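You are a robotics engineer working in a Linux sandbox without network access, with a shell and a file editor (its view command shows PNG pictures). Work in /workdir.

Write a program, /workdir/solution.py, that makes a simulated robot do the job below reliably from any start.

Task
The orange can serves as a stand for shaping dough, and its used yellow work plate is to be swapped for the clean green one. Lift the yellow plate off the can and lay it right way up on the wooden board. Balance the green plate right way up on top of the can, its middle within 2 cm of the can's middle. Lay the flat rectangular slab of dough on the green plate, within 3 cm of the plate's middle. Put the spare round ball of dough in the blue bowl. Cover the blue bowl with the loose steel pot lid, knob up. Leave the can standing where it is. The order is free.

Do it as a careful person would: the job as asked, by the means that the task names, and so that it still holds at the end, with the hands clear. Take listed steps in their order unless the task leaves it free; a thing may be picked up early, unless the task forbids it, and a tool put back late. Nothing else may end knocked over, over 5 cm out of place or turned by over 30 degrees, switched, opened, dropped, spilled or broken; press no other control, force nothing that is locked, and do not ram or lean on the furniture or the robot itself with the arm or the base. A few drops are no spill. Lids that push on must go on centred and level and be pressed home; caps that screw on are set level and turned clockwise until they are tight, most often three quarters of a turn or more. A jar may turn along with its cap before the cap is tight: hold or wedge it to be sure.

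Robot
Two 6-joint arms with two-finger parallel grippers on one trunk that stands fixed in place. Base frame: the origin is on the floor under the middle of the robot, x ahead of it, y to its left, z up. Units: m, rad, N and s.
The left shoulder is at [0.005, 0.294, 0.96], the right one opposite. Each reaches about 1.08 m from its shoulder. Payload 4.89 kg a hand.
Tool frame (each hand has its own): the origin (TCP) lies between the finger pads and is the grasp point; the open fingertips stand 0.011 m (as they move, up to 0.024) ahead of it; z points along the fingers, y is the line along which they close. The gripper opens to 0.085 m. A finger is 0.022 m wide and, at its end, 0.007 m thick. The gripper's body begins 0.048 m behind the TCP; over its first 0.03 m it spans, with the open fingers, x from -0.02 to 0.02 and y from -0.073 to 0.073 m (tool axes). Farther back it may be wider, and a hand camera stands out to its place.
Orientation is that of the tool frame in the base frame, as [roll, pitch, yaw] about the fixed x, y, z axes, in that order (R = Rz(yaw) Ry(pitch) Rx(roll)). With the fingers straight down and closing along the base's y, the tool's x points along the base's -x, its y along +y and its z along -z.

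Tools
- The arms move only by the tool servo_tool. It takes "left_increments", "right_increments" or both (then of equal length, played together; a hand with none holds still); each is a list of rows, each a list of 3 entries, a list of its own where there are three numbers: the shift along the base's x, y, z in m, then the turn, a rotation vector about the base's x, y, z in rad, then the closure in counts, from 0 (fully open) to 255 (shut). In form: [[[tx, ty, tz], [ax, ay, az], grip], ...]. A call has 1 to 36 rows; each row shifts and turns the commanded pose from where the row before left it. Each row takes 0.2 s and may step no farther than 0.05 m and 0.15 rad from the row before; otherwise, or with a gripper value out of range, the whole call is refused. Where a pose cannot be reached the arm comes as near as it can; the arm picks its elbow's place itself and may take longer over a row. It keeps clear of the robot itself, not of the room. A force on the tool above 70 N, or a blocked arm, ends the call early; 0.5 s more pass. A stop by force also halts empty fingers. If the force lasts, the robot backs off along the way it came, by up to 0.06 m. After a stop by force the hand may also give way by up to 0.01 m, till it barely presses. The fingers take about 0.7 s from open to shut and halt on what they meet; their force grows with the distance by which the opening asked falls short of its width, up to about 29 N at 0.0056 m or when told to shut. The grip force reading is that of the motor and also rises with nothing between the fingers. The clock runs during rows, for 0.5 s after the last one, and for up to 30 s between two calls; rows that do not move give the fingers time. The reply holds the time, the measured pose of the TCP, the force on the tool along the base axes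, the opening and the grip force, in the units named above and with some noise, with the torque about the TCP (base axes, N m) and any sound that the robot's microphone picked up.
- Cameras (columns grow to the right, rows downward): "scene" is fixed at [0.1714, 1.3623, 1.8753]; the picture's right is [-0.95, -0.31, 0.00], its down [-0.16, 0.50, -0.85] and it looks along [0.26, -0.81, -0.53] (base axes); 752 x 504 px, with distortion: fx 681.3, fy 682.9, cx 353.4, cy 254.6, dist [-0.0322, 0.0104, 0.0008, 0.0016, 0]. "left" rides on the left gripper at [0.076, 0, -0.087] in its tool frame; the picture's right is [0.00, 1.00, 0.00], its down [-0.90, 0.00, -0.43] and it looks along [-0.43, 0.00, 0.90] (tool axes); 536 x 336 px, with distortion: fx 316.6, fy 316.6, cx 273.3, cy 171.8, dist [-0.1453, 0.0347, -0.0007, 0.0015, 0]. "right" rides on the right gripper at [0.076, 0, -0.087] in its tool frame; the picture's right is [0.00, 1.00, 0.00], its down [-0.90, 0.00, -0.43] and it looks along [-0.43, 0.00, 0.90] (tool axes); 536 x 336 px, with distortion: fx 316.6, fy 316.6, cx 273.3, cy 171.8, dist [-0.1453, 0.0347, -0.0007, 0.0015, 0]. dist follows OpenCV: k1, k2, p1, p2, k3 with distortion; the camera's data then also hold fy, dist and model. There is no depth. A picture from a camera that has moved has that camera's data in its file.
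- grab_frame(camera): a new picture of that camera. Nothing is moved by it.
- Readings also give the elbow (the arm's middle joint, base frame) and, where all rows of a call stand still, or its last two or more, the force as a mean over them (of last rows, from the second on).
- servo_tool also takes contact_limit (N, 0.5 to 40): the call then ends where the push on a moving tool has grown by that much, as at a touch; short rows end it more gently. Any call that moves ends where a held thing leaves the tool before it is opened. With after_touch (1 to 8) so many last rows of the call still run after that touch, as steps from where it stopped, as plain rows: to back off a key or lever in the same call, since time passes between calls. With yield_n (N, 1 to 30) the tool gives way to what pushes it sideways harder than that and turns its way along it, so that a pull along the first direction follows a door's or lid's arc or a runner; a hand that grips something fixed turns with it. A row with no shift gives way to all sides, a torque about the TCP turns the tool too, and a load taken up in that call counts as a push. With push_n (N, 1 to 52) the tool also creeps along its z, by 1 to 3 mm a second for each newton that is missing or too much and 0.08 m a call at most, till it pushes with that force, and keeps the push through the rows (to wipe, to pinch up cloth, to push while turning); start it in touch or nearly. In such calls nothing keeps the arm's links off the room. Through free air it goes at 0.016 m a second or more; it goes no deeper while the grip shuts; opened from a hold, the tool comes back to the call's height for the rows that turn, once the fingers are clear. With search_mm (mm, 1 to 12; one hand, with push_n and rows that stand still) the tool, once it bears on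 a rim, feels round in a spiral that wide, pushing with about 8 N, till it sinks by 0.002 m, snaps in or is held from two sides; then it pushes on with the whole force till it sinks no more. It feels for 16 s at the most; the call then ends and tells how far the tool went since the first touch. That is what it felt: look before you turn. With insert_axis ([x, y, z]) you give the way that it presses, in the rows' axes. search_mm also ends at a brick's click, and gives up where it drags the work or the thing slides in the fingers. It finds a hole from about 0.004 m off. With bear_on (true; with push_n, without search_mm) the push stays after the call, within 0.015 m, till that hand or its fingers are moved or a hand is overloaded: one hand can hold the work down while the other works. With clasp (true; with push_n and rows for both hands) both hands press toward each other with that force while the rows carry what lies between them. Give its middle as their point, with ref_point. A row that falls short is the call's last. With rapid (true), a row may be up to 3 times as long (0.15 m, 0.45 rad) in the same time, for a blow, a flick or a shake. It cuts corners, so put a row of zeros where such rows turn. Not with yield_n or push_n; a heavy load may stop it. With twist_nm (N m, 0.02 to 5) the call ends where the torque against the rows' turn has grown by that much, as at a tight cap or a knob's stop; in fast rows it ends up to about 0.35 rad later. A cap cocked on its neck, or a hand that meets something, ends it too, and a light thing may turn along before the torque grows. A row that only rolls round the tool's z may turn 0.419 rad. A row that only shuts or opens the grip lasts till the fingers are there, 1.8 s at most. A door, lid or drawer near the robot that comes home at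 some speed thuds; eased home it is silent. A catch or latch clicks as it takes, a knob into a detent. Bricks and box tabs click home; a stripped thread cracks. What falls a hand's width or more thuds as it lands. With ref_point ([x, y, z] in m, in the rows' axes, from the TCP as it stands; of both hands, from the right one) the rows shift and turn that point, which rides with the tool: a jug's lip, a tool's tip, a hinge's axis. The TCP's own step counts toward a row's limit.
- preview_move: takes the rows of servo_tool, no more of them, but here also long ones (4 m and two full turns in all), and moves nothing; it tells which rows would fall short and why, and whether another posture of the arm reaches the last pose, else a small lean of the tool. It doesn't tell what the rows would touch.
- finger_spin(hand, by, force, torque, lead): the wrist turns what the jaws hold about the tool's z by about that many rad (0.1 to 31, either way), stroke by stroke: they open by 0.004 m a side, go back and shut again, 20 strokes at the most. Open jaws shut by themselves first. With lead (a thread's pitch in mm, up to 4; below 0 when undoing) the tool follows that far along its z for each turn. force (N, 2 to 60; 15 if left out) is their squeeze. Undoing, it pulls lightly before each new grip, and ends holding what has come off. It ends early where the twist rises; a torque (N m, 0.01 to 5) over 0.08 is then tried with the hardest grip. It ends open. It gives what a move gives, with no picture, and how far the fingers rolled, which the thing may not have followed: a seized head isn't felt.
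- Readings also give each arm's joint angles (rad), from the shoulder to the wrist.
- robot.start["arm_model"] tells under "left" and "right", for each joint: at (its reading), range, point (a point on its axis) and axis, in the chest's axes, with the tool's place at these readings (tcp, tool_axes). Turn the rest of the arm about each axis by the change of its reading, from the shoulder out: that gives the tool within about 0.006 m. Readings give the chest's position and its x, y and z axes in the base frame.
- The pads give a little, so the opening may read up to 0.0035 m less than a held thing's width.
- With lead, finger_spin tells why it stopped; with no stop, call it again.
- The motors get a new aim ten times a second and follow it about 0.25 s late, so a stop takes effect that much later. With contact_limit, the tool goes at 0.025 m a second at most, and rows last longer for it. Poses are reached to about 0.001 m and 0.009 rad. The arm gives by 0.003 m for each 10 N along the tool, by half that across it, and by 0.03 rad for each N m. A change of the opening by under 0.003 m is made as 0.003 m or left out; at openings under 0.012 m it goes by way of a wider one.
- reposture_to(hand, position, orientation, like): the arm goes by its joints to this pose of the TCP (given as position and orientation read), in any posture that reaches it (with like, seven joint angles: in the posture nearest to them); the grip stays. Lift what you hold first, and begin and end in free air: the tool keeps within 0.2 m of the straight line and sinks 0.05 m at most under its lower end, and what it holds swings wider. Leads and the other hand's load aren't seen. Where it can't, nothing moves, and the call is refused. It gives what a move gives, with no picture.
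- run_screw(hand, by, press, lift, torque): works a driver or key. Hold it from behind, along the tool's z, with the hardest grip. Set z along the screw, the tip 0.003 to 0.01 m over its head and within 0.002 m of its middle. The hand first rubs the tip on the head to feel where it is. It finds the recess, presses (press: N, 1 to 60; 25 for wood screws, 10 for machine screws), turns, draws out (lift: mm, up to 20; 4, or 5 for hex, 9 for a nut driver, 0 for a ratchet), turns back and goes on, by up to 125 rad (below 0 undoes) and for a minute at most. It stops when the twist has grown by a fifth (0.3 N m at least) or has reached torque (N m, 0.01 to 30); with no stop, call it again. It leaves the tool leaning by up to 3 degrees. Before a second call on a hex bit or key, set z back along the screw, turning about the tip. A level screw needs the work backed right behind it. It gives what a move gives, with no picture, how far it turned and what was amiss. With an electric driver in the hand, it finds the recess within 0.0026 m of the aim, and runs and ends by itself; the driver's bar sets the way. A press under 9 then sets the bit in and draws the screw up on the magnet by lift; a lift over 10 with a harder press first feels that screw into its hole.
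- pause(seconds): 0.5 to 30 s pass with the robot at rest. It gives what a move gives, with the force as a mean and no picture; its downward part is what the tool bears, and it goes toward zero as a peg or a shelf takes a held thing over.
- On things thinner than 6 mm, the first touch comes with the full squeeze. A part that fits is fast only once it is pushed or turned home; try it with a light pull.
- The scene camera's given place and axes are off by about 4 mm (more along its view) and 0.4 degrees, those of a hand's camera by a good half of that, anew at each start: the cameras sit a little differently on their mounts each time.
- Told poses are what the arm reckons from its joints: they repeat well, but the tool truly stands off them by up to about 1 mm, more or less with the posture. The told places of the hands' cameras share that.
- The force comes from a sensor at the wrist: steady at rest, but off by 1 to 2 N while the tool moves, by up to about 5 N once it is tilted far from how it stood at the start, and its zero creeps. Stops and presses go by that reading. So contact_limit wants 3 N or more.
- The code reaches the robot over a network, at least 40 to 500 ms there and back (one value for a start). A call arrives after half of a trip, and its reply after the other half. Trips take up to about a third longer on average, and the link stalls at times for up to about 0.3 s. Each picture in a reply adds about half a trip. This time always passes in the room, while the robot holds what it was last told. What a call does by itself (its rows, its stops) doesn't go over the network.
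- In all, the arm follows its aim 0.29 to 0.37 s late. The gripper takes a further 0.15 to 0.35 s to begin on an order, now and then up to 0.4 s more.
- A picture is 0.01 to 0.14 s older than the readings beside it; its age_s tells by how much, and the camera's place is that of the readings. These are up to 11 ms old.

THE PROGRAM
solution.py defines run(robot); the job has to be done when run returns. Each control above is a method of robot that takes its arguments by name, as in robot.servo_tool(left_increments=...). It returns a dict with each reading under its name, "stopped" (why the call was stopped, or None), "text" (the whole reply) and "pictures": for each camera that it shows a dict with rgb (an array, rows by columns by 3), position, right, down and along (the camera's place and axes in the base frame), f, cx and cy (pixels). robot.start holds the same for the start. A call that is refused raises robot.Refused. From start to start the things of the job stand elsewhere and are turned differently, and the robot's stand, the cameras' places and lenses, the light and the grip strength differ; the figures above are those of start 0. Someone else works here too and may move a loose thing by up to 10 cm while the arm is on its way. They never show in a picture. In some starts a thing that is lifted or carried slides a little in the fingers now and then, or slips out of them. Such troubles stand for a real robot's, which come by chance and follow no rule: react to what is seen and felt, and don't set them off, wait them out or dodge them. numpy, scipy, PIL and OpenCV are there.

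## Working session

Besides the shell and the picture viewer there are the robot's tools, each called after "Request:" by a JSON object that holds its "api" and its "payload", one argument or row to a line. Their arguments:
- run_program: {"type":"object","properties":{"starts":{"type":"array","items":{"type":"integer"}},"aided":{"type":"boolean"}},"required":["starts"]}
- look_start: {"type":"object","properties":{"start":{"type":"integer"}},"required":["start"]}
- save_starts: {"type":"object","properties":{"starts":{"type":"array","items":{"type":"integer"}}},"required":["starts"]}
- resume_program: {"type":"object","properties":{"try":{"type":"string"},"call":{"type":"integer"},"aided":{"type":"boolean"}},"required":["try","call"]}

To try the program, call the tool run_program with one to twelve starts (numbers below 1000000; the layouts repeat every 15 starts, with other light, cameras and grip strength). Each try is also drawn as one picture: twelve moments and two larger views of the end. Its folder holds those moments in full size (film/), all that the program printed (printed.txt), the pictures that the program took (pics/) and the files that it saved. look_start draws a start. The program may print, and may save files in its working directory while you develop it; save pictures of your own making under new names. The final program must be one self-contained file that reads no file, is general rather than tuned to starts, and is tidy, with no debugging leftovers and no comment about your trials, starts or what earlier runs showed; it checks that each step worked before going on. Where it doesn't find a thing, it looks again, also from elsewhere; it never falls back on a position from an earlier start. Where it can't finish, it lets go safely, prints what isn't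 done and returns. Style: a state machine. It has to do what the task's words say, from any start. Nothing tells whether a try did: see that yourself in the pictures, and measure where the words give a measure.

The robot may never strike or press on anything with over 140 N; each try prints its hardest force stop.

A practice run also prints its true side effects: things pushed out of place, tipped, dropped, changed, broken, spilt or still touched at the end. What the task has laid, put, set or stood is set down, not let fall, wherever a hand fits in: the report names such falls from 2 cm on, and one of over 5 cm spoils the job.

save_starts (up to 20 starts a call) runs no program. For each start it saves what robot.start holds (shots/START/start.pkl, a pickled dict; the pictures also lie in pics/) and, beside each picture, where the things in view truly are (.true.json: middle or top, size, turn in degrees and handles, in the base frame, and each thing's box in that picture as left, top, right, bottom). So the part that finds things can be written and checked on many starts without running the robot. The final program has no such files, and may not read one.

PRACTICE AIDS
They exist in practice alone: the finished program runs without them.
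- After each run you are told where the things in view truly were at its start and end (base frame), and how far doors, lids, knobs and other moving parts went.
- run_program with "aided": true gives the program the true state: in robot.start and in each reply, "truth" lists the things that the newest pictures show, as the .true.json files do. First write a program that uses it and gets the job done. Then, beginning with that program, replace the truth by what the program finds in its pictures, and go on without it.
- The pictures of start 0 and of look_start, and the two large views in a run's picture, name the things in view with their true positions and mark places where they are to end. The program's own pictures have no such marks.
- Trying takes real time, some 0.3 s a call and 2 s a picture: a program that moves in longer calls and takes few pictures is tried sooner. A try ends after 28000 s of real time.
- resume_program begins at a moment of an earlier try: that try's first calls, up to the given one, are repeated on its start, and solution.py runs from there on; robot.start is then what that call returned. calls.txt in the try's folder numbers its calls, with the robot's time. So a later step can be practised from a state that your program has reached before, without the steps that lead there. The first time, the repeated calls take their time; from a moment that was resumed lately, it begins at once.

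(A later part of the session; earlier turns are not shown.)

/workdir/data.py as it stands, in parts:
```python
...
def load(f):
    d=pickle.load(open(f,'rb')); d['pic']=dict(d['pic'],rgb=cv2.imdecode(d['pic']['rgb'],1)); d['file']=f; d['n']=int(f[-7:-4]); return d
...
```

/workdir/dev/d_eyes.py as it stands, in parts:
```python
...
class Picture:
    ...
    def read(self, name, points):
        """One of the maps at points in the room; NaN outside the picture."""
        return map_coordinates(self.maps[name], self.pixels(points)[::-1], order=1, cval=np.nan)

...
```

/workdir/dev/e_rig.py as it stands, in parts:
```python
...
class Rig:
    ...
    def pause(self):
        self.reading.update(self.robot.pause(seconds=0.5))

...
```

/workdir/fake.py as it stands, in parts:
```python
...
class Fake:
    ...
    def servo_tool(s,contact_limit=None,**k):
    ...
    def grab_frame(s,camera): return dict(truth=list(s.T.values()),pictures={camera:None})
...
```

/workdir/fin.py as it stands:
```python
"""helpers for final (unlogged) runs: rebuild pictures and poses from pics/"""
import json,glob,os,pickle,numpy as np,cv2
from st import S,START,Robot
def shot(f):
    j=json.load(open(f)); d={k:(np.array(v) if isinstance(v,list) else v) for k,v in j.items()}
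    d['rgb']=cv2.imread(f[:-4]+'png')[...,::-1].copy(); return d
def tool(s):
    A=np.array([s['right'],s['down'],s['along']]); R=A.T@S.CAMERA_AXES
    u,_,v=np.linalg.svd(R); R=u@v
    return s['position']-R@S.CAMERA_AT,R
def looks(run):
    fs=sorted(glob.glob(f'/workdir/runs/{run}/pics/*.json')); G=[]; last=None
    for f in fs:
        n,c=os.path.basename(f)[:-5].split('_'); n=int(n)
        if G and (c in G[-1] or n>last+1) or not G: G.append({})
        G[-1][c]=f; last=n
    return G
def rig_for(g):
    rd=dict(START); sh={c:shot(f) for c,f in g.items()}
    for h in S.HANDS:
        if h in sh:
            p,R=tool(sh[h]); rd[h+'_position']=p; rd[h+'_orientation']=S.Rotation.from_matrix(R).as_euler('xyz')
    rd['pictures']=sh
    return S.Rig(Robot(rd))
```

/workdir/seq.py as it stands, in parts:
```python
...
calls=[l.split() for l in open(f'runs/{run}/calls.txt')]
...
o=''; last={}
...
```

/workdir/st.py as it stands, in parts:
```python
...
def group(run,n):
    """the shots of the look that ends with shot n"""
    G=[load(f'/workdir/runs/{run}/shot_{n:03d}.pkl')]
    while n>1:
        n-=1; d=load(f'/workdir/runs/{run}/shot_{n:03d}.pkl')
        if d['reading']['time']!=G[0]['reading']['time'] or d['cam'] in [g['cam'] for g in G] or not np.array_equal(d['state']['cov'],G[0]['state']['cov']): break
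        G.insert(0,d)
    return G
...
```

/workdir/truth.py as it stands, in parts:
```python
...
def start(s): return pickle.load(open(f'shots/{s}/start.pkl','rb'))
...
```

```bash
cd /workdir && python3 -c "
import json
for n,s in json.load(open('runs/043_start420/g.json')): print(n,s)"
```

```text
grip [[1.3, [51.2, 0.2], [51.2, 0.2]], [2.4, [51.2, 0.1], [51.2, 0.1]]]
grip [[1.3, [51.2, 0.0], [51.2, 0.0]], [2.4, [51.2, 0.2], [51.2, 0.0]]]
grip [[1.5, [51.2, 0.1], [51.2, 0.1]], [2.6, [51.2, 0.1], [51.2, 0.0]]]
grip [[1.4, [51.2, 0.0], [51.2, 0.0]], [2.5, [51.2, 0.0], [51.2, 0.0]]]
grip [[1.8, [51.2, 0.0], [51.2, 0.1]], [2.9, [51.2, 0.0], [51.2, 0.1]]]
grip [[1.5, [51.2, 0.2], [51.2, 0.0]], [2.7, [51.2, 0.0], [51.2, 0.2]]]
grip [[1.5, [51.2, 0.1], [51.2, 0.0]], [2.6, [51.2, 0.1], [51.2, 0.0]]]
grip [[1.3, [51.2, 0.1], [51.2, 0.1]], [2.4, [51.2, 0.1], [51.2, 0.2]]]
shift [[1.5, [51.2, 0.0], [51.2, 0.1]], [2.6, [51.2, 0.1], [51.2, 0.0]]]
shift [[1.5, [51.2, 0.1], [51.2, 0.2]], [2.6, [51.2, 0.1], [51.2, 0.1]]]
shift [[1.5, [51.2, 0.2], [51.2, 0.1]], [2.6, [51.2, 0.0], [51.2, 0.0]]]
shift [[1.5, [51.2, 0.1], [51.2, 0.0]], [2.6, [51.2, 0.0], [51.2, 0.0]]]
shift [[1.6, [51.2, 0.2], [51.2, 0.0]], [2.7, [51.2, 0.2], [51.2, 0.0]]]
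shift [[1.6, [51.2, 0.1], [51.2, 0.0]], [2.7, [51.2, 0.1], [51.2, 0.1]]]
shift [[1.5, [51.2, 0.0], [51.2, 0.1]], [2.7, [51.2, 0.0], [51.2, 0.1]]]
shift [[1.5, [51.2, 0.1], [51.2, 0.2]], [2.6, [51.2, 0.0], [51.2, 0.0]]]
```

```bash
cd /workdir && cat > solution.py <<'EOF'
import numpy as np, json
def run(robot):
    cnt=lambda w:int(round(255*(1-w/85.3)))
    h='left'
    def rows(rs): return robot.servo_tool(**{h+'_increments':[[[0,0,dz],[0,0,0],cnt(w)] for dz,w in rs]})
    def tr(r): return [{k:v for k,v in t.items() if k not in('box','boxes')} for t in r.get('truth',[]) if 'slab' in str(t)]
    print(tr(robot.start))
    t=156.2
    for k in range(4):
        r=rows([(0,44.5)]); print(round(r['time']-t,1),r[h+'_grip_width'],r[h+'_finger_force'],r['stopped'])
        if k==0: print(r['text'][:900])
        r=robot.pause(seconds=0.5); print(r[h+'_grip_width'],r[h+'_finger_force'])
        t=rows([(0,66)])['time']
        if k in (0,3): print(tr(robot.grab_frame(camera=h)))
EOF
```

```text
(no output)
```

Request:
{"api": "resume_program", "payload": {
  "try": "037_start420",
  "call": 79,
  "aided": true
}}

```text
start 420: the program ran to its end; ended at 173 s after 14 calls; force stops 0; side effects: dough slab broken; picture: runs/044_start420/film.png
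truly, at the start (base frame, m): fruit plate middle [0.63, 0.03, 1.026], turned -90.0 degrees; wooden board middle [0.561, 0.227, 0.908], turned -95.0 degrees; bread plate middle [0.6, -0.2, 0.964], turned -90.0 degrees; peach can middle [0.63, 0.03, 0.957], turned -90.0 degrees; dough slab middle [0.753, -0.23, 0.909], turned 95.0 degrees; dough ball middle [0.807, -0.077, 0.917], turned -91.0 degrees; soup bowl middle [0.6, -0.2, 0.931], turned -90.0 degrees; pot lid middle [0.795, 0.09, 0.922], turned -90.0 degrees; strainer middle [0.65, -0.373, 1.291], turned -90.0 degrees; silicone pot grip middle [0.4, -0.493, 1.051], turned -90.0 degrees; tea strainer middle [0.82, -0.385, 1.279], turned -90.0 degrees
truly, at the end (base frame, m): fruit plate middle [0.56, 0.226, 0.927], turned -65.0 degrees; wooden board middle [0.561, 0.227, 0.908], turned -95.0 degrees; bread plate middle [0.63, 0.029, 1.026], turned -82.0 degrees; peach can middle [0.63, 0.03, 0.957], turned -90.0 degrees; dough slab middle [0.753, -0.231, 0.909], turned 95.0 degrees; dough ball middle [0.807, -0.077, 0.917], turned -91.0 degrees; soup bowl middle [0.6, -0.2, 0.931], turned -90.0 degrees; pot lid middle [0.795, 0.09, 0.922], turned -90.0 degrees; spoon crock middle [0.945, -0.15, 0.975], turned -90.0 degrees; wooden spoon middle [0.897, -0.148, 1.05], turned -162.0 degrees; utensil unit top drawer middle [0.694, -0.165, 0.719], slid to 0.0 (shut 0.0, open 0.43); wooden spatula middle [0.944, -0.086, 1.073], turned -154.0 degrees; wooden spoon middle [0.951, -0.223, 1.089], turned -147.0 degrees; salt jar middle [0.96, 0.015, 0.975], turned -90.0 degrees; wooden spoon middle [0.995, -0.145, 1.054], turned -153.0 degrees; salt jar lid middle [0.96, 0.015, 1.066], turned -90.0 degrees
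truly, parts that move: kettle whistle turns from 0 (shut) to 70 (open) degrees: -0 at the start, -0 to -0 on the way, -0 at the end; front right gas knob turns from 0 (shut) to 180 (open) degrees: 0 at the start, 0 to 0 on the way, 0 at the end; utensil unit top drawer slides from 0 (shut) to 430 (open) mm: 0 at the start, 0 to 0 on the way, 0 at the end; oven door turns from 0 (shut) to 88 (open) degrees: -0 at the start, -0 to -0 on the way, -0 at the end
[{'name': 'dough slab', 'centre': [0.753, -0.23, 0.909], 'size': [0.08, 0.05, 0.018], 'yaw': 95.0, 'tilt': 0, 'foot_top_z': [0.9, 0.918]}]
2.4 0.0451 0.5 stopped in row 1 (left hand): the held thing left the tool; the commanded pose is now the measured one
time: 158.6
left_position: [0.7525, -0.2242, 0.9274]
left_orientation: [-3.138, 0.391, 1.655]
left_wrist_force: [-0.7, -1.0, -0.2]
left_mean force: [-0.99, -0.81, 0.7]
left_torque: [0.14, -0.15, 0.1]
left_grip_width: 0.0451
left_finger_force: 0.5
left_joint angles: [0.525, 1.114, 0.0, 0.506, 1.847, 1.251, -0.927]
left_elbow: [0.3861, 0.223, 1.148]
right_position: [0.3392, -0.199, 1.2701]
right_orientation: [-3.141, 0.597, -2.658]
right_wrist_force: [1.4, 0.4, -0.2]
right_mean force: [1.31, 0.47, -0.14]
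right_torque: [-0.07, 0.16, 0.06]
right_grip_width: 0.0851
right_finger_force: 0.0
right_joint angles: [0.143, -0.702, 0.0, 1.929, 1.798, 1.382, -0.284]
right_elbow: [-0.2119, -0.452, 1.285]
left joints allow a turn about the tool's z of: [2.094, -3.84]
chest position: [0.0001, -0.0001, 0.96]
chest axes: [[1.0, 0.0, 0.0], [0.0, 1.0, 0.0], [0.0, 0.0, 1.0]]
stopped in row 1 (left hand): the 
0.0451 1.5
[{'name': 'dough slab', 'centre': [0.753, -0.231, 0.909], 'size': [0.08, 0.05, 0.018], 'yaw': 95.0, 'tilt': 0, 'foot_top_z': [0.9, 0.918]}]
1.5 0.0448 1.0 None
0.0445 0.9
1.5 0.0448 1.3 None
0.0448 1.0
1.3 0.044 1.0 None
0.044 0.9
[{'name': 'dough slab', 'centre': [0.753, -0.231, 0.909], 'size': [0.08, 0.05, 0.018], 'yaw': 95.0, 'tilt': 0, 'foot_top_z': [0.9, 0.918]}]
```

```bash
cd /workdir && cat > solution.py <<'EOF'
import numpy as np, json
def run(robot):
    cnt=lambda w:int(round(255*(1-w/85.3)))
    h='left'; out=[]; now=[0]
    def note(r):
        dt=r['time']-now[0]; now[0]=r['time']
        return [round(dt,1),round(1000*r[h+'_grip_width'],1),r[h+'_finger_force'],int(bool(r['stopped']))]
    def rows(rs,**k): return note(robot.servo_tool(**{h+'_increments':[[[0,0,dz],[0,0,0],cnt(w)] for dz,w in rs]},**k))
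    pause=lambda: note(robot.pause(seconds=0.5))
    pause(); pause()
    w=44.5
    for k in range(16):
        for s in range(6):
            pre=w+21
            if s in (1,5): pre=w+9
            rows([(0,w+21)]); 
            if pre!=w+21: rows([(0,pre)])
            z=lambda n,a:[a*(-1)**i for i in range(n)]
            if s in (0,1): rs=[(0,w)]
            if s==2: rs=[(0,x) for x in np.linspace(pre,w,8)[1:]]
            if s==3: rs=list(zip(z(6,0.001),np.linspace(pre,w,7)[1:]))
            if s==4: rs=[(a,w) for a in z(6,0.001)]
            if s==5: rs=[(0,x) for x in np.linspace(pre,w,19)[1:]]
            out.append([s,w,rows(rs),pause(),pause()])
    json.dump(out,open('g.json','w'))
EOF
cat > gs.py <<'EOF'
import json,sys,collections
d=json.load(open('runs/%s/g.json'%sys.argv[1])); by=collections.defaultdict(list)
for r in d: by[r[0]].append(r)
for s,rs in by.items():
    print(s,' '.join('%.1f/%.1f%s(%.1f)%s'%(r[2][1],r[2][2],'!'*r[2][3],r[2][0],'' if abs(r[-1][1]-r[2][1])<0.6 else '>%.1f'%r[-1][1]) for r in rs))
EOF
```

```text
(no output)
```

Request:
{"api": "resume_program", "payload": {
  "try": "037_start420",
  "call": 79
}}

```text
start 420: the program ran to its end; ended at 776 s after 418 calls; force stops 0; side effects: dough slab broken; dough slab is still touched; picture: runs/045_start420/film.png
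truly, at the start (base frame, m): fruit plate middle [0.63, 0.03, 1.026], turned -90.0 degrees; wooden board middle [0.561, 0.227, 0.908], turned -95.0 degrees; bread plate middle [0.6, -0.2, 0.964], turned -90.0 degrees; peach can middle [0.63, 0.03, 0.957], turned -90.0 degrees; dough slab middle [0.753, -0.23, 0.909], turned 95.0 degrees; dough ball middle [0.807, -0.077, 0.917], turned -91.0 degrees; soup bowl middle [0.6, -0.2, 0.931], turned -90.0 degrees; pot lid middle [0.795, 0.09, 0.922], turned -90.0 degrees; strainer middle [0.65, -0.373, 1.291], turned -90.0 degrees; silicone pot grip middle [0.4, -0.493, 1.051], turned -90.0 degrees; tea strainer middle [0.82, -0.385, 1.279], turned -90.0 degrees
truly, at the end (base frame, m): fruit plate middle [0.56, 0.226, 0.927], turned -65.0 degrees; wooden board middle [0.561, 0.227, 0.908], turned -95.0 degrees; bread plate middle [0.63, 0.029, 1.026], turned -82.0 degrees; peach can middle [0.63, 0.03, 0.957], turned -90.0 degrees; dough slab middle [0.758, -0.264, 0.909], turned 95.0 degrees; dough ball middle [0.807, -0.077, 0.917], turned -91.0 degrees; soup bowl middle [0.6, -0.2, 0.931], turned -90.0 degrees; pot lid middle [0.795, 0.09, 0.922], turned -90.0 degrees; spoon crock middle [0.945, -0.15, 0.975], turned -90.0 degrees; wooden spoon middle [0.897, -0.148, 1.05], turned -162.0 degrees; utensil unit top drawer middle [0.694, -0.165, 0.719], slid to 0.0 (shut 0.0, open 0.43); wooden spatula middle [0.944, -0.086, 1.073], turned -154.0 degrees; wooden spoon middle [0.951, -0.223, 1.089], turned -147.0 degrees; salt jar middle [0.96, 0.015, 0.975], turned -90.0 degrees; wooden spoon middle [0.995, -0.145, 1.054], turned -153.0 degrees; salt jar lid middle [0.96, 0.015, 1.066], turned -90.0 degrees
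truly, parts that move: utensil unit top drawer slides from 0 (shut) to 430 (open) mm: 0 at the start, 0 to 0 on the way, 0 at the end
```

```bash
cd /workdir && python3 gs.py 045_start420
```

```text
0 42.3/3.4(1.3) 42.8/2.6(1.5) 44.8/2.1(1.3) 42.3/4.0(1.3) 44.8/1.2(1.3) 43.7/2.1(1.3) 44.5/1.4(1.3) 44.0/2.2(1.5) 43.1/1.8(1.7) 43.1/1.7(1.5) 43.1/1.4(1.3) 43.1/1.5(1.6) 44.8/0.8(1.4) 43.7/1.1(1.3) 44.0/1.0(1.6) 45.9/0.1!(2.0)>44.8
1 45.1/2.1(1.4) 42.3/3.5(1.4) 42.8/2.8(1.3) 44.8/1.8(1.4) 43.7/2.2(1.6) 43.1/2.4(1.3) 43.7/2.0(1.5) 45.6/0.6!(1.8) 44.5/1.0(1.3) 44.5/0.8(1.4) 44.5/0.7(1.3) 44.5/1.3(1.3) 43.1/1.0(1.3) 43.1/1.4(1.2)>43.7 43.1/1.3(1.5) 43.7/1.2(1.4)
2 44.0/1.9(2.6) 42.8/3.2(2.1) 42.8/3.2(2.3) 43.1/3.1(2.5) 43.1/2.4(2.2) 42.8/2.5(2.3) 43.1/2.9(2.6) 44.5/1.1(2.9) 44.5/1.5(2.5) 43.7/1.0(2.4) 44.5/1.1(2.5) 43.7/1.4(2.5) 44.5/0.8(2.5) 44.5/1.1(2.5) 44.5/0.8(2.4) 44.5/1.3(2.4)
3 42.3/3.6(1.9) 42.3/3.6(1.9) 42.3/4.0(1.9) 42.3/4.1(1.9) 42.8/2.7(1.9) 42.8/2.8(1.9) 42.8/2.4(2.0) 44.0/1.3(1.9) 44.5/1.3(1.9) 44.5/1.0!(2.1) 44.8/0.8!(2.2) 44.0/1.4(1.9) 44.0/1.4(2.0) 44.0/1.2(2.0) 44.5/1.0(2.0) 43.7/1.8(1.9)
4 44.8/2.2(2.0) 44.8/1.6(1.9) 44.8/2.4(2.1) 44.8/2.2(1.9) 43.1/2.5(1.9) 43.7/2.2(1.9) 43.7/2.5(1.9) 44.0/1.3(1.9) 44.8/1.1(1.9) 44.5/1.2(1.9) 43.1/1.4(1.9) 43.7/1.7(2.0) 43.7/1.5(1.9) 44.0/0.8(1.9) 44.8/0.8(2.0) 43.7/1.3(1.9)
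5 43.1/2.6(4.7) 45.1/1.6(5.0) 54.3/0.1!(5.1)>42.8 43.7/2.1(5.3) 44.0/2.5(5.2) 42.0/3.0(4.8) 49.6/1.9!(5.2)>44.8 44.0/0.7(4.5) 43.7/1.7(4.5) 44.8/0.7(4.8) 44.5/1.4(5.0) 43.7/1.5(4.3) 44.8/0.7(4.3) 43.7/1.4(4.3) 44.0/0.5(4.6) 42.8/1.1(4.5)
```

```bash
cd /workdir && cat > solution.py <<'EOF'
import numpy as np, json
def run(robot):
    cnt=lambda w:int(round(255*(1-w/85.3)))
    H=('left','right'); out=[]; now=[0]
    def note(r):
        dt=r['time']-now[0]; now[0]=r['time']
        return [round(dt,1)]+[(round(1000*r[h+'_grip_width'],1),r[h+'_finger_force']) for h in H]+[int(bool(r['stopped']))]
    def rows(rs): return note(robot.servo_tool(**{h+'_increments':[[[0,0,dz],[0,0,0],cnt(w)] for dz,w in rs] for h in H}))
    for a,b,n in ((66,44.5,150),(58,53.5,100)):
        for k in range(n):
            out.append([a,rows([(0,a)])]); out.append([b,rows([(0,b)])])
    json.dump(out,open('g.json','w'))
EOF
```

```text
(no output)
```

Request:
{"api": "run_program", "payload": {
  "starts": [420]
}}

```text
start 420: the program ran to its end; ended at 695 s after 500 calls; force stops 0; side effects: none; picture: runs/046_start420/film.png
truly, at the start (base frame, m): fruit plate middle [0.63, 0.03, 1.026], turned -90.0 degrees; wooden board middle [0.561, 0.227, 0.908], turned -95.0 degrees; bread plate middle [0.6, -0.2, 0.964], turned -90.0 degrees; peach can middle [0.63, 0.03, 0.957], turned -90.0 degrees; dough slab middle [0.753, -0.23, 0.909], turned 95.0 degrees; dough ball middle [0.807, -0.077, 0.917], turned -91.0 degrees; soup bowl middle [0.6, -0.2, 0.931], turned -90.0 degrees; pot lid middle [0.795, 0.09, 0.922], turned -90.0 degrees; strainer middle [0.65, -0.373, 1.291], turned -90.0 degrees; silicone pot grip middle [0.4, -0.493, 1.051],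 turned -90.0 degrees; tea strainer middle [0.82, -0.385, 1.279], turned -90.0 degrees
truly, at the end (base frame, m): fruit plate middle [0.63, 0.03, 1.026], turned -90.0 degrees; wooden board middle [0.561, 0.227, 0.908], turned -95.0 degrees; bread plate middle [0.6, -0.2, 0.964], turned -90.0 degrees; peach can middle [0.63, 0.03, 0.957], turned -90.0 degrees; dough slab middle [0.753, -0.23, 0.909], turned 95.0 degrees; dough ball middle [0.807, -0.077, 0.917], turned -91.0 degrees; soup bowl middle [0.6, -0.2, 0.931], turned -90.0 degrees; pot lid middle [0.795, 0.09, 0.922], turned -90.0 degrees; strainer middle [0.65, -0.373, 1.291], turned -90.0 degrees; silicone pot grip middle [0.4, -0.493, 1.051], turned -90.0 degrees; tea strainer middle [0.82, -0.385, 1.279], turned -90.0 degrees
```

```bash
cd /workdir && python3 -c "
import json,collections as c
d=json.load(open('runs/046_start420/g.json'))
for a in (66,44.5,58,53.5):
    rs=[r for x,r in d if x==a]
    print(a,sorted(c.Counter(r[0] for r in rs).items()),sorted(c.Counter(r[k][0] for r in rs for k in (1,2)).items()))
    print('  odd',[r for r in rs if r[3] or max(r[1][1],r[2][1])>0.6])
"
```

```text
66 [(1.3, 43), (1.4, 24), (1.5, 53), (1.6, 26), (1.7, 2), (1.9, 2)] [(66.1, 16), (66.4, 284)]
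  odd []
44.5 [(1.3, 38), (1.4, 21), (1.5, 68), (1.6, 19), (1.7, 4)] [(44.0, 47), (44.5, 253)]
  odd []
58 [(1.1, 14), (1.2, 7), (1.3, 54), (1.4, 20), (1.5, 2), (1.6, 2), (1.7, 1)] [(58.0, 198), (58.5, 2)]
  odd []
53.5 [(1.1, 13), (1.2, 8), (1.3, 55), (1.4, 21), (1.5, 2), (1.6, 1)] [(53.2, 200)]
  odd []
```

```bash
cd /workdir && cat > solution.py <<'EOF'
import numpy as np, json
def run(robot):
    cnt=lambda w:int(round(255*(1-w/85.3)))
    out=[]; now=[0]
    r=robot.pause(seconds=0.5); h=min(('left','right'),key=lambda h:r[h+'_position'][2])
    def note(r):
        dt=r['time']-now[0]; now[0]=r['time']
        return [round(dt,1),round(1000*r[h+'_grip_width'],1),r[h+'_finger_force'],int(bool(r['stopped']))]
    def rows(rs,**k): return note(robot.servo_tool(**{h+'_increments':[[[0,0,dz],[0,0,0],c] for dz,c in rs]},**k))
    pause=lambda: note(robot.pause(seconds=0.5))
    pause(); pause()
    w=51.0; c=cnt(w)
    for k in range(14):
        for b in (4,3,6,2):
          for dz in (0.0005,0):
            rows([(0,cnt(70))])
            rs=[(dz,c),(-dz,c-b)]+[(0,c-b)]*4
            out.append(['b%d dz%.1f'%(b,1000*dz),w,rows(rs),pause()])
    rows([(0,cnt(70))])
    json.dump(out,open('g.json','w'))
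EOF
```

```text
(no output)
```

Request:
{"api": "resume_program", "payload": {
  "try": "037_start415",
  "call": 120
}}

```text
start 415: the program ran to its end; ended at 762 s after 340 calls; force stops 0; side effects: none; picture: runs/047_start415/film.png
truly, at the start (base frame, m): fruit plate middle [0.63, -0.02, 1.026], turned -90.0 degrees; wooden board middle [0.576, 0.246, 0.908], turned 177.0 degrees; bread plate middle [0.6, -0.25, 0.964], turned -90.0 degrees; peach can middle [0.63, -0.02, 0.957], turned -90.0 degrees; dough slab middle [0.735, -0.216, 0.909], turned -158.0 degrees; dough ball middle [0.807, -0.127, 0.917], turned -91.0 degrees; soup bowl middle [0.6, -0.25, 0.931], turned -90.0 degrees; pot lid middle [0.795, 0.04, 0.922], turned -90.0 degrees; strainer middle [0.65, -0.423, 1.291], turned -90.0 degrees; silicone pot grip middle [0.4, -0.543, 1.051], turned -90.0 degrees; silicone pot grip middle [0.4, -0.626, 1.051], turned -90.0 degrees; microwave door middle [0.378, -0.686, 1.391], turned to 0.0 degrees (shut 0.0, open 100.0)
truly, at the end (base frame, m): fruit plate middle [0.577, 0.255, 0.927], turned -60.0 degrees; wooden board middle [0.576, 0.246, 0.908], turned 177.0 degrees; bread plate middle [0.631, -0.02, 1.026], turned -81.0 degrees; peach can middle [0.63, -0.02, 0.957], turned -90.0 degrees; dough slab middle [0.631, -0.021, 1.033], turned -82.0 degrees; dough ball middle [0.813, -0.14, 0.917], turned -95.0 degrees; soup bowl middle [0.6, -0.25, 0.931], turned -90.0 degrees; pot lid middle [0.795, 0.04, 0.922], turned -90.0 degrees; spoon crock middle [0.945, -0.2, 0.975], turned -90.0 degrees; salt jar middle [0.96, -0.035, 0.975], turned -90.0 degrees; wooden spoon middle [0.897, -0.198, 1.05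], turned -162.0 degrees; salt jar lid middle [0.96, -0.035, 1.066], turned -90.0 degrees; wooden spatula middle [0.944, -0.136, 1.073], turned -154.0 degrees; utensil unit top drawer middle [0.694, -0.215, 0.719], slid to 0.0 (shut 0.0, open 0.43); wooden spoon middle [0.995, -0.195, 1.054], turned -153.0 degrees; wooden spoon middle [0.951, -0.273, 1.089], turned -147.0 degrees
truly, parts that move: microwave door turns from 0 (shut) to 100 (open) degrees: 0 at the start, 0 to 0 on the way, 0 at the end; utensil unit top drawer slides from 0 (shut) to 430 (open) mm: 0 at the start, 0 to 0 on the way, 0 at the end; front right gas knob turns from 0 (shut) to 180 (open) degrees: 0 at the start, 0 to 0 on the way, 0 at the end; kettle whistle turns from 0 (shut) to 70 (open) degrees: -0 at the start, -0 to -0 on the way, -0 at the end; oven door turns from 0 (shut) to 88 (open) degrees: -0 at the start, -0 to -0 on the way, -0 at the end
```

```bash
cd /workdir && python3 gs.py 047_start415
```

```text
b4 dz0.5 51.2/1.4(2.3) 53.2/1.3(2.5) 52.8/0.7(2.5) 52.8/0.6(3.0) 51.6/1.0(2.3) 53.2/0.0(2.5) 52.8/0.1(2.5) 51.2/0.8(2.3) 51.2/1.2(2.3) 51.6/0.7(2.3) 51.2/0.8(2.3) 51.2/0.6(2.5) 51.2/1.7(2.4) 56.4/2.5(3.3)>52.0
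b4 dz0.0 51.6/1.9(2.3) 51.6/1.5(2.3) 51.2/1.5(2.6) 51.2/1.2(2.4) 50.8/1.3(2.3) 52.8/0.7(2.6) 52.4/0.4(2.3) 62.0/0.1(3.1)>45.2 51.2/1.0(2.3) 50.8/0.8(2.3) 50.8/0.9(2.5) 62.0/0.1(3.5)>52.4 51.6/0.6(2.3) 53.6/0.2(3.4)>62.0
b3 dz0.5 52.4/1.2(3.1) 52.8/0.5(2.5) 51.6/1.1(2.3) 55.2/3.1(3.1)>51.6 51.2/1.4(2.5) 51.2/1.3(2.6) 53.6/0.0(3.3)>52.0 52.4/0.1(2.5) 48.0/0.1(3.1)>52.4 51.2/0.9(2.3) 50.8/0.8(2.3) 50.8/0.7(2.5) 50.8/1.0(2.5) 51.2/13.8(3.2)>52.4
b3 dz0.0 52.8/1.4(2.7) 51.2/2.1(2.3) 51.6/0.1(3.1) 50.8/1.2(2.3) 51.6/0.9(2.3) 51.6/0.8(2.3) 51.2/0.9(2.3) 50.8/1.4(2.3) 53.2/4.1(3.2)>44.4 51.2/1.1(2.3) 51.2/0.7(2.5) 50.8/1.3(2.3) 51.2/0.8(2.3) 62.0/1.5(3.2)>52.0
b6 dz0.5 53.2/0.3(2.3) 53.6/0.3(2.5) 53.6/0.3(2.7) 51.2/1.7(2.3) 45.2/5.4(3.1)>54.5 53.6/0.3(2.9) 51.6/0.9(2.3) 54.5/0.8(3.3)>62.8 54.0/3.2(3.1)>60.8 53.2/0.2(2.8) 51.2/0.8(2.2) 54.0/0.1(3.0) 51.2/1.0(2.3) 53.2/0.4(2.4)
b6 dz0.0 51.6/1.4(2.3) 52.8/3.6(3.6)>52.0 62.4/0.5(3.2)>53.2 51.6/0.8(2.3) 53.2/0.3(2.5) 54.5/0.2(3.0)>61.6 54.0/0.3(2.3) 50.0/23.7(3.2)>52.8 54.0/7.7(3.0) 53.2/0.1(2.6) 53.2/0.2(2.6) 62.8/0.1(3.6)>53.2 58.4/0.0(3.5)>53.2 53.6/0.2(2.3)
b2 dz0.5 50.0/0.0(3.3)>52.0 52.4/0.7(2.5) 51.6/0.8(2.5) 50.8/1.3(2.5) 52.0/0.1(2.5) 50.8/1.2(2.3) 50.8/0.7(2.4) 51.2/1.5(2.3) 50.0/1.6(2.5) 50.8/1.1(2.3) 51.6/1.1(2.5) 51.2/0.5(2.5) 50.0/1.0(2.5) 50.8/1.3(2.3)
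b2 dz0.0 51.6/1.3(2.5) 50.4/1.7(2.7) 49.6/1.9(2.6) 51.2/1.1(2.3) 51.2/0.9(2.3) 51.2/0.4(2.3) 51.2/0.4(2.4) 50.0/1.8(2.3) 51.2/1.1(2.3) 51.2/1.1(2.3) 50.8/0.7(2.3) 50.0/1.6(2.5) 51.2/0.6(2.3) 51.2/0.9(2.3)
```

```bash
cd /workdir && cat seq.py | head -30; cat > cl.py <<'EOF'
import glob,re,json,sys,numpy as np,os
tot=0
for d in sorted(sum([glob.glob('runs/%s_*'%r) for r in sys.argv[1:]],[])):
    C=[(int(a),float(b),c) for a,b,c in re.findall(r'(\d+) ([\d.]+) s (\w+)',open(d+'/calls.txt').read())]
    s=''.join({'servo_tool':'s','pause':'p','grab_frame':'g'}[c[2]] for c in C); o=[]
    for m in re.finditer(r'ggspppp(sspppp)*',s):
        i=m.start()+2; n=(len(m.group())-1)//6; tot+=n
        o.append('call %d: %s'%(C[i-1][0],' '.join('%.1f'%(C[i+6*k][1]-C[i+6*k-1][1]) for k in range(n))))
    print(d[5:],' | '.join(o))
print(tot)
EOF
python3 cl.py 032 036 037
```

```text
from fin import *
import sys
run=sys.argv[1]; t0,t1=map(float,sys.argv[2:4])
calls=[l.split() for l in open(f'runs/{run}/calls.txt')]
fs=sorted(glob.glob(f'runs/{run}/pics/*.json')); gr=[c for c in calls if c[3]=='grab_frame']
pic={c[0]:f for f,c in zip(fs[-len(gr):],gr)}
o=''; last={}
for c in calls:
    if not t0<=float(c[1])<=t1: continue
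    if c[0] in pic:
        f=pic[c[0]]; cam=os.path.basename(f)[:-5]
        if 'scene' in f: o+=' [scene]'; continue
        p,R=tool(shot(f)); h=cam[4:]
        if h not in last or np.linalg.norm(last[h]-p)>0.002: o+=f'\n{c[0]} {c[1]}s {cam} {p.round(3)} y{R[:,1].round(2)} z{R[:,2].round(2)}'
        last[h]=p
    else: o+=f' {c[3][0].upper()}{c[0]}'
print(o)
032_start201 call 73: 2.3 1.5 | call 113: 2.5 1.5
032_start202 call 72: 1.6 | call 107: 2.2 1.5 2.6
032_start203 call 75: 1.6 | call 110: 2.8 1.6 1.5 | call 163: 1.6 1.3
032_start204 call 44: 2.1 | call 115: 1.9 2.3
032_start205 call 77: 1.6 | call 113: 2.9 1.3 1.5
032_start206 call 44: 1.7 | call 113: 2.5
032_start207 call 79: 1.8 | call 114: 1.6
032_start208 call 85: 2.4
032_start209 call 80: 1.7 | call 113: 2.0 | call 155: 1.5 2.4
032_start210 call 72: 1.8 | call 123: 1.9 1.4 1.6
036_start401 call 51: 1.8 | call 116: 1.8
036_start402 call 76: 2.2 1.5 | call 117: 1.7
036_start403 call 82: 1.9 | call 125: 1.8 2.2
036_start404 call 73: 2.0 | call 108: 2.1
036_start405 call 84: 2.8 | call 121: 1.8 2.2
036_start406 call 115: 2.0
036_start407 call 45: 1.5 | call 118: 2.5 1.3
036_start408 call 93: 2.3 | call 130: 1.9
036_start409 call 82: 1.9 | call 115: 1.7
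036_start410 call 77: 2.7 1.5 | call 122: 2.5
036_start411 call 71: 1.7 | call 105: 1.7 1.6
036_start412 call 77: 1.7 | call 112: 1.5 1.4
037_start401 call 48: 1.9 | call 115: 1.8 1.5
037_start406 call 49: 1.8 | call 113: 1.8 1.8
037_start413 call 76: 1.4 | call 111: 1.6 1.3 1.5
037_start414 call 44: 1.7 | call 105: 1.9 1.6
037_start415 call 85: 1.4 | call 120: 1.7 2.2 1.3
037_start416 call 50: 1.7 | call 122: 2.2 1.3
037_start417 call 73: 2.4 | call 108: 2.0
037_start418 call 78: 2.0 | call 120: 2.2 1.9
037_start419 call 83: 1.8 1.6 | call 123: 1.9
037_start420 call 79: 2.5 1.6 | call 124: 1.7 1.3
037_start421 call 49: 1.9 | call 155: 2.3 1.8
037_start426 call 73: 2.2 | call 107: 2.8 1.3
102
```

```bash
cd /workdir && for a in "037_start413 76" "037_start414 44" "037_start415 85" "037_start416 50" "037_start413 111" "037_start414 105" "037_start418 120" "037_start419 123"; do set -- $a; t=$(grep "^$2 " runs/$1/calls.txt | cut -d' ' -f2); echo $a $(python3 seq.py $1 $(python3 -c "print($t-0.5,$t+0.1)") | awk '$0~/ 0\.9[0-9]*\] y/' | cut -d' ' -f3-); done
```

```text
037_start413 76
037_start414 44 056_right [ 0.735 -0.173 0.927] y[0.02 1. 0.01] z[-0.4 0.02 -0.92]
037_start415 85 100_left [ 0.729 -0.218 0.926] y[-0.37 0.93 0. ] z[ 0.36 0.15 -0.92]
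037_start416 50 059_left [ 0.759 -0.071 0.924] y[-0.99 0.13 0. ] z[-0.02 -0.13 -0.99]
037_start413 111 130_right [ 0.904 -0.124 0.924] y[-0.76 -0.65 -0. ] z[ 0.17 -0.2 -0.97]
037_start414 105 128_right [ 0.856 -0.175 0.921] y[ 1. -0.01 -0. ] z[-0. -0. -1.]
037_start418 120 146_left [ 0.853 -0.076 0.923] y[-0.75 -0.66 0. ] z[ 0.17 -0.2 -0.97]
037_start419 123 148_left [ 0.854 -0.123 0.924] y[-0.95 -0.33 0. ] z[ 0.12 -0.36 -0.93]
```

```bash
cd /workdir && cat > solution.py <<'EOF'
import numpy as np, json
def run(robot):
    cnt=lambda w:int(round(255*(1-w/85.3)))
    out=[]; now=[0]
    r=robot.pause(seconds=0.5); h=min(('left','right'),key=lambda h:r[h+'_position'][2])
    def note(r):
        dt=r['time']-now[0]; now[0]=r['time']
        return [round(dt,1),round(1000*r[h+'_grip_width'],1),r[h+'_finger_force'],int(bool(r['stopped']))]
    def rows(rs,**k): return note(robot.servo_tool(**{h+'_increments':[[[0,0,dz],[0,0,0],c] for dz,c in rs]},**k))
    pause=lambda: note(robot.pause(seconds=0.5))
    pause(); pause()
    w=44.8; c=cnt(w); d=0.0003
    wig=lambda cs:[(d*(-1)**i,x) for i,x in enumerate(cs)]
    for k in range(11):
        for s in ('base','moving','near','limit','deepfirst','widefirst','b1','ramp'):
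            rows([(0,cnt(66))]); kw={}
            if s=='near': rows([(0,cnt(51.5))])
            rs={'moving':wig([c]*6),'deepfirst':wig([c+10]+[c]*5),'widefirst':wig([c-10]+[c]*5),'b1':wig([c+1]+[c]*5),
                'ramp':wig([c-50,c-40,c-30,c-20,c-10,c]),'limit':wig([c]*2)}.get(s,[(0,c)])
            if s=='limit': kw=dict(contact_limit=8)
            out.append([s,w,rows(rs,**kw),pause()])
    rows([(0,cnt(66))])
    json.dump(out,open('g.json','w'))
EOF
```

```text
(no output)
```

Request:
{"api": "resume_program", "payload": {
  "try": "037_start416",
  "call": 50
}}

```text
start 416: the program ran to its end; ended at 519 s after 279 calls; force stops 0; side effects: none; picture: runs/048_start416/film.png
truly, at the start (base frame, m): fruit plate middle [0.68, 0.03, 1.026], turned -90.0 degrees; wooden board middle [0.579, 0.252, 0.908], turned 86.0 degrees; bread plate middle [0.65, -0.2, 0.964], turned -90.0 degrees; peach can middle [0.68, 0.03, 0.957], turned -90.0 degrees; dough slab middle [0.758, -0.073, 0.909], turned -97.0 degrees; dough ball middle [0.857, -0.077, 0.917], turned -91.0 degrees; soup bowl middle [0.65, -0.2, 0.931], turned -90.0 degrees; pot lid middle [0.845, 0.09, 0.922], turned -90.0 degrees; silicone pot grip middle [0.45, -0.492, 1.051], turned -90.0 degrees; strainer middle [0.7, -0.373, 1.291], turned -90.0 degrees; silicone pot grip middle [0.45, -0.575, 1.051], turned -90.0 degrees
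truly, at the end (base frame, m): fruit plate middle [0.577, 0.262, 0.927], turned -103.0 degrees; wooden board middle [0.579, 0.252, 0.908], turned 86.0 degrees; bread plate middle [0.65, -0.2, 0.964], turned -90.0 degrees; peach can middle [0.68, 0.03, 0.957], turned -90.0 degrees; dough slab middle [0.757, -0.081, 0.909], turned -97.0 degrees; dough ball middle [0.857, -0.077, 0.917], turned -91.0 degrees; soup bowl middle [0.65, -0.2, 0.931], turned -90.0 degrees; pot lid middle [0.845, 0.09, 0.922], turned -90.0 degrees; utensil unit top drawer middle [0.744, -0.165, 0.719], slid to 0.0 (shut 0.0, open 0.43); wooden spoon middle [0.947, -0.148, 1.05], turned -162.0 degrees; spoon crock middle [0.995, -0.15, 0.975], turned -90.0 degrees; salt jar middle [1.01, 0.015, 0.975], turned -90.0 degrees; wooden spatula middle [0.994, -0.086, 1.073], turned -154.0 degrees; salt jar lid middle [1.01, 0.015, 1.066], turned -90.0 degrees; wooden spoon middle [1.045, -0.145, 1.054], turned -153.0 degrees; spatula middle [0.933, 0.236, 1.039], turned -126.0 degrees
truly, parts that move: utensil unit top drawer slides from 0 (shut) to 430 (open) mm: 0 at the start, 0 to 0 on the way, 0 at the end; front right gas knob turns from 0 (shut) to 180 (open) degrees: 0 at the start, 0 to 0 on the way, 0 at the end
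```

```bash
cd /workdir && python3 gs.py 048_start416
```

```text
base 45.2/1.7(1.4) 45.2/2.1(1.6) 45.2/1.8(1.7) 45.2/1.6(2.4) 45.5/0.9!(2.7) 45.2/1.1(1.3) 45.2/1.3(2.2) 48.1/0.3!(2.3)>45.5 45.2/1.1!(2.3) 44.7/0.7(1.3) 44.7/0.9(1.6)
moving 45.2/1.7(2.6) 45.5/1.2(3.2) 45.5/1.5(3.0) 45.5/1.4!(2.3) 44.7/1.5(2.5) 45.2/1.1(2.5) 45.2/1.6!(2.8) 44.7/0.8(2.3) 45.2/0.6(2.4) 45.2/1.2(2.5) 45.2/0.7(2.6)
near 45.5/1.5(1.3) 45.2/1.2(1.3) 45.2/2.1(1.4) 45.2/1.3(1.4) 45.2/1.2(1.3) 45.2/1.5!(2.2) 45.2/1.2(1.1) 45.2/0.9(1.4) 41.1/14.9(1.1)>46.3 40.8/14.9(1.1)>44.7 39.3/10.1(1.3)>44.7
limit 45.2/2.0(2.0) 45.5/1.7!(2.1) 45.5/1.4(2.3) 45.5/2.1(2.2) 44.7/1.6(1.5) 45.2/1.1(1.6) 45.5/1.5!(2.2) 44.7/1.1(1.5) 44.7/0.9(1.7) 45.2/1.3(1.5) 45.2/1.0(1.5)
deepfirst 42.9/3.8(2.7) 45.2/1.7(2.3) 45.2/1.5(2.3) 45.2/0.1(3.5) 41.1/14.8(3.2)>45.5 45.2/0.9(3.2) 39.5/11.2(3.4)>45.5 47.3/6.0(3.2)>45.2 45.5/0.8(2.3) 42.4/2.0(2.3) 45.2/0.5(3.3)
widefirst 45.5/1.7!(1.7) 44.7/1.9(2.3) 45.5/2.4(2.3) 45.2/1.8(2.3) 44.7/1.1(2.3) 44.7/1.5(2.3) 44.7/1.3!(2.7) 46.3/0.6!(2.4)>41.6 44.7/0.4(2.6) 46.3/0.6!(2.3)>54.3 44.7/0.8(2.4)
b1 45.2/2.2(2.3) 45.5/2.1(2.3) 45.2/1.9(2.5) 45.2/1.5!(2.1) 44.7/1.3!(2.2) 44.7/1.7!(2.2) 38.5/9.1!(2.0)>45.2 44.7/0.9(2.3) 38.7/10.3!(2.1)>45.5 44.7/1.8(2.3) 44.7/1.4!(2.2)
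ramp 45.2/1.9(2.4) 45.2/1.7(2.1) 45.2/1.5(2.1) 45.2/1.8(2.2) 44.7/1.6(2.5) 45.2/0.9(2.2) 47.6/0.0!(3.5)>45.2 45.2/0.9(2.1) 45.2/1.5(2.1) 45.2/0.7(2.3) 44.7/1.0(2.2)
```

```bash
cd /workdir && cat > solution.py <<'EOF'
import numpy as np, json
def run(robot):
    cnt=lambda w:int(round(255*(1-w/85.3)))
    out=[]; now=[0]
    r=robot.pause(seconds=0.5); h=min(('left','right'),key=lambda h:r[h+'_position'][2]); z0=r[h+'_position'][2]; last=[r]
    def note(r):
        dt=r['time']-now[0]; now[0]=r['time']; last[0]=r
        return [round(dt,1),round(1000*r[h+'_grip_width'],1),r[h+'_finger_force'],int(bool(r['stopped']))]
    def rows(rs,**k): return note(robot.servo_tool(**{h+'_increments':[[[0,0,dz],[0,0,0],c] for dz,c in rs]},**k))
    pause=lambda: note(robot.pause(seconds=0.5))
    pause(); pause()
    w=44.8; c=cnt(w); d=0.0011
    wig=lambda cs:[(d*(-1)**i,x) for i,x in enumerate(cs)]
    for k in range(12):
        for n,b in ((6,0),(1,2),(1,4),(2,2),(2,3),(2,4),(3,2),(3,3)):
            rows([(z0-last[0][h+'_position'][2],cnt(66))])
            out.append(['n%d b%d'%(n,b),w,rows(wig([c]*n+[c-b]*(6-n))),pause()])
    rows([(0,cnt(66))])
    json.dump(out,open('g.json','w'))
EOF
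```

```text
(no output)
```

Request:
{"api": "resume_program", "payload": {
  "try": "037_start416",
  "call": 50
}}

```text
start 416: the program ran to its end; ended at 527 s after 292 calls; force stops 0; side effects: none; picture: runs/049_start416/film.png
truly, at the start (base frame, m): fruit plate middle [0.68, 0.03, 1.026], turned -90.0 degrees; wooden board middle [0.579, 0.252, 0.908], turned 86.0 degrees; bread plate middle [0.65, -0.2, 0.964], turned -90.0 degrees; peach can middle [0.68, 0.03, 0.957], turned -90.0 degrees; dough slab middle [0.758, -0.073, 0.909], turned -97.0 degrees; dough ball middle [0.857, -0.077, 0.917], turned -91.0 degrees; soup bowl middle [0.65, -0.2, 0.931], turned -90.0 degrees; pot lid middle [0.845, 0.09, 0.922], turned -90.0 degrees; silicone pot grip middle [0.45, -0.492, 1.051], turned -90.0 degrees; strainer middle [0.7, -0.373, 1.291], turned -90.0 degrees; silicone pot grip middle [0.45, -0.575, 1.051], turned -90.0 degrees
truly, at the end (base frame, m): fruit plate middle [0.577, 0.262, 0.927], turned -103.0 degrees; wooden board middle [0.579, 0.252, 0.908], turned 86.0 degrees; bread plate middle [0.65, -0.2, 0.964], turned -90.0 degrees; peach can middle [0.68, 0.03, 0.957], turned -90.0 degrees; dough slab middle [0.758, -0.079, 0.909], turned -97.0 degrees; dough ball middle [0.857, -0.077, 0.917], turned -91.0 degrees; soup bowl middle [0.65, -0.2, 0.931], turned -90.0 degrees; pot lid middle [0.845, 0.09, 0.922], turned -90.0 degrees; utensil unit top drawer middle [0.744, -0.165, 0.719], slid to 0.0 (shut 0.0, open 0.43); spoon crock middle [0.995, -0.15, 0.975], turned -90.0 degrees; wooden spoon middle [0.947, -0.148, 1.05], turned -162.0 degrees; salt jar middle [1.01, 0.015, 0.975], turned -90.0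 degrees; wooden spatula middle [0.994, -0.086, 1.073], turned -154.0 degrees; salt jar lid middle [1.01, 0.015, 1.066], turned -90.0 degrees; wooden spoon middle [1.045, -0.145, 1.054], turned -153.0 degrees; spatula middle [0.933, 0.236, 1.039], turned -126.0 degrees
truly, parts that move: utensil unit top drawer slides from 0 (shut) to 430 (open) mm: 0 at the start, 0 to 0 on the way, 0 at the end
```

```bash
cd /workdir && python3 gs.py 049_start416
```

```text
n6 b0 45.2/1.9(2.0) 45.5/0.9(1.9) 45.2/1.6(1.9) 45.5/1.5(1.9) 45.5/1.5(2.6) 45.2/1.7!(2.9) 45.2/0.9(1.9) 45.2/0.9(1.9) 45.2/1.1(2.6) 45.2/2.1!(2.0) 45.2/1.7(1.9) 45.2/1.9(1.9)
n1 b2 46.0/1.4(2.0) 46.0/1.7(1.9) 45.5/1.2(1.9) 46.0/1.3(1.9) 46.0/1.3(1.9) 45.5/1.5(1.9) 46.0/1.3(1.9) 45.5/0.8(2.0) 46.0/1.0(2.0) 45.5/1.5(1.9) 45.5/1.5(2.0) 45.5/1.2(2.0)
n1 b4 46.3/2.0(1.9) 46.3/0.8(1.9) 46.8/0.4(2.6) 46.3/0.8(1.9) 46.3/1.5(1.9) 46.3/1.6(1.9) 46.3/1.4(1.9) 46.3/1.3(2.0) 46.3/1.0(2.0) 46.3/0.6(2.6) 46.3/1.3(2.0) 46.0/1.1(2.0)
n2 b2 46.0/1.4(1.9) 46.0/1.6(1.9) 45.5/1.6(1.9) 45.5/1.0(1.9) 46.0/1.1(2.0) 45.5/1.1(1.9) 45.5/0.8(2.0) 45.5/1.3(2.0) 45.5/1.4(2.0) 46.0/1.6(2.6) 45.5/0.6(2.0) 45.5/1.8(2.0)
n2 b3 46.0/1.9(2.7) 46.3/1.1(2.0) 46.0/1.7(2.0) 44.5/5.0(2.5)>46.3 46.0/1.7(1.9) 46.0/1.2(2.0) 46.0/0.6(2.0) 51.2/2.3(2.6)>46.3 46.0/1.1(1.9) 46.0/1.1(2.0) 46.3/0.8(2.6) 46.0/0.7(2.6)
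n2 b4 46.3/0.0(2.6) 46.3/1.3(1.9) 46.8/0.7(2.0) 46.3/1.3(1.9) 46.8/0.9(1.9) 42.4/14.1(2.6)>48.1 46.3/1.0(1.9) 46.3/0.8(1.9) 46.3/0.7(2.5) 46.3/1.1(2.0) 46.3/0.9(2.7) 46.3/0.8(2.0)
n3 b2 45.2/1.7(2.0) 45.5/1.3(1.9) 45.2/1.7(2.0) 45.5/0.9(1.9) 45.2/1.7(1.9) 45.2/1.6(1.9) 45.2/1.8(1.9) 45.5/1.3(1.9) 46.0/1.3(2.0) 45.2/1.3(2.0) 45.2/1.6(1.9) 45.2/1.3(2.0)
n3 b3 45.2/1.6(2.0) 45.5/1.7(1.9) 46.0/1.8(1.9) 45.2/1.2(1.9) 45.2/1.6(2.0) 45.5/1.1(1.9) 45.5/1.6(1.9) 45.2/1.7(2.0) 45.5/1.6(2.0) 45.5/1.8(1.9) 45.5/1.8(1.9) 45.5/1.0(2.0)
```

```bash
cd /workdir && sed -i 's/w=44.8;/w=50.5;/; s/cnt(66)/cnt(72)/g; s/range(12)/range(16)/; s/for n,b in .*/for n,b in ((6,0),(3,1),(3,2),(3,3),(4,2),(4,3)):/' solution.py
```

```text
(no output)
```

Request:
{"api": "resume_program", "payload": {
  "try": "037_start414",
  "call": 105
}}

```text
start 414: the program ran to its end; ended at 720 s after 292 calls; force stops 0; side effects: none; picture: runs/050_start414/film.png
truly, at the start (base frame, m): fruit plate middle [0.68, -0.07, 1.026], turned -90.0 degrees; wooden board middle [0.66, 0.15, 0.908], turned 0.0 degrees; bread plate middle [0.65, -0.3, 0.964], turned -90.0 degrees; peach can middle [0.68, -0.07, 0.957], turned -90.0 degrees; dough slab middle [0.73, -0.175, 0.909], turned -1.0 degrees; dough ball middle [0.857, -0.177, 0.917], turned -91.0 degrees; soup bowl middle [0.65, -0.3, 0.931], turned -90.0 degrees; pot lid middle [0.845, -0.01, 0.922], turned -90.0 degrees; strainer middle [0.7, -0.473, 1.291], turned -90.0 degrees; silicone pot grip middle [0.45, -0.592, 1.051], turned -90.0 degrees; silicone pot grip middle [0.45, -0.676, 1.051], turned -90.0 degrees
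truly, at the end (base frame, m): fruit plate middle [0.661, 0.151, 0.927], turned -47.0 degrees; wooden board middle [0.66, 0.15, 0.908], turned 0.0 degrees; bread plate middle [0.681, -0.069, 1.026], turned -80.0 degrees; peach can middle [0.68, -0.07, 0.957], turned -90.0 degrees; dough slab middle [0.679, -0.068, 1.033], turned 63.0 degrees; dough ball middle [0.856, -0.183, 0.917], turned -88.0 degrees; soup bowl middle [0.65, -0.3, 0.931], turned -90.0 degrees; pot lid middle [0.845, -0.01, 0.922], turned -90.0 degrees; spoon crock middle [0.995, -0.25, 0.975], turned -90.0 degrees; salt jar middle [1.01, -0.085, 0.975], turned -90.0 degrees; wooden spoon middle [0.947, -0.248, 1.05], turned -162.0 degrees; salt jar lid middle [1.01, -0.085, 1.066], turned -90.0 degrees; wooden spatula middle [0.994, -0.186, 1.073], turned -154.0 degrees; utensil unit top drawer middle [0.744, -0.265, 0.719], slid to 0.0 (shut 0.0, open 0.43); wooden spoon middle [1.045, -0.245, 1.054], turned -153.0 degrees; wooden spoon middle [1.001, -0.323, 1.089], turned -147.0 degrees
truly, parts that move: utensil unit top drawer slides from 0 (shut) to 430 (open) mm: 0 at the start, 0 to 0 on the way, 0 at the end; front right gas knob turns from 0 (shut) to 180 (open) degrees: 0 at the start, 0 to 0 on the way, 0 at the end; oven door turns from 0 (shut) to 88 (open) degrees: -0 at the start, -0 to -0 on the way, -0 at the end
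```

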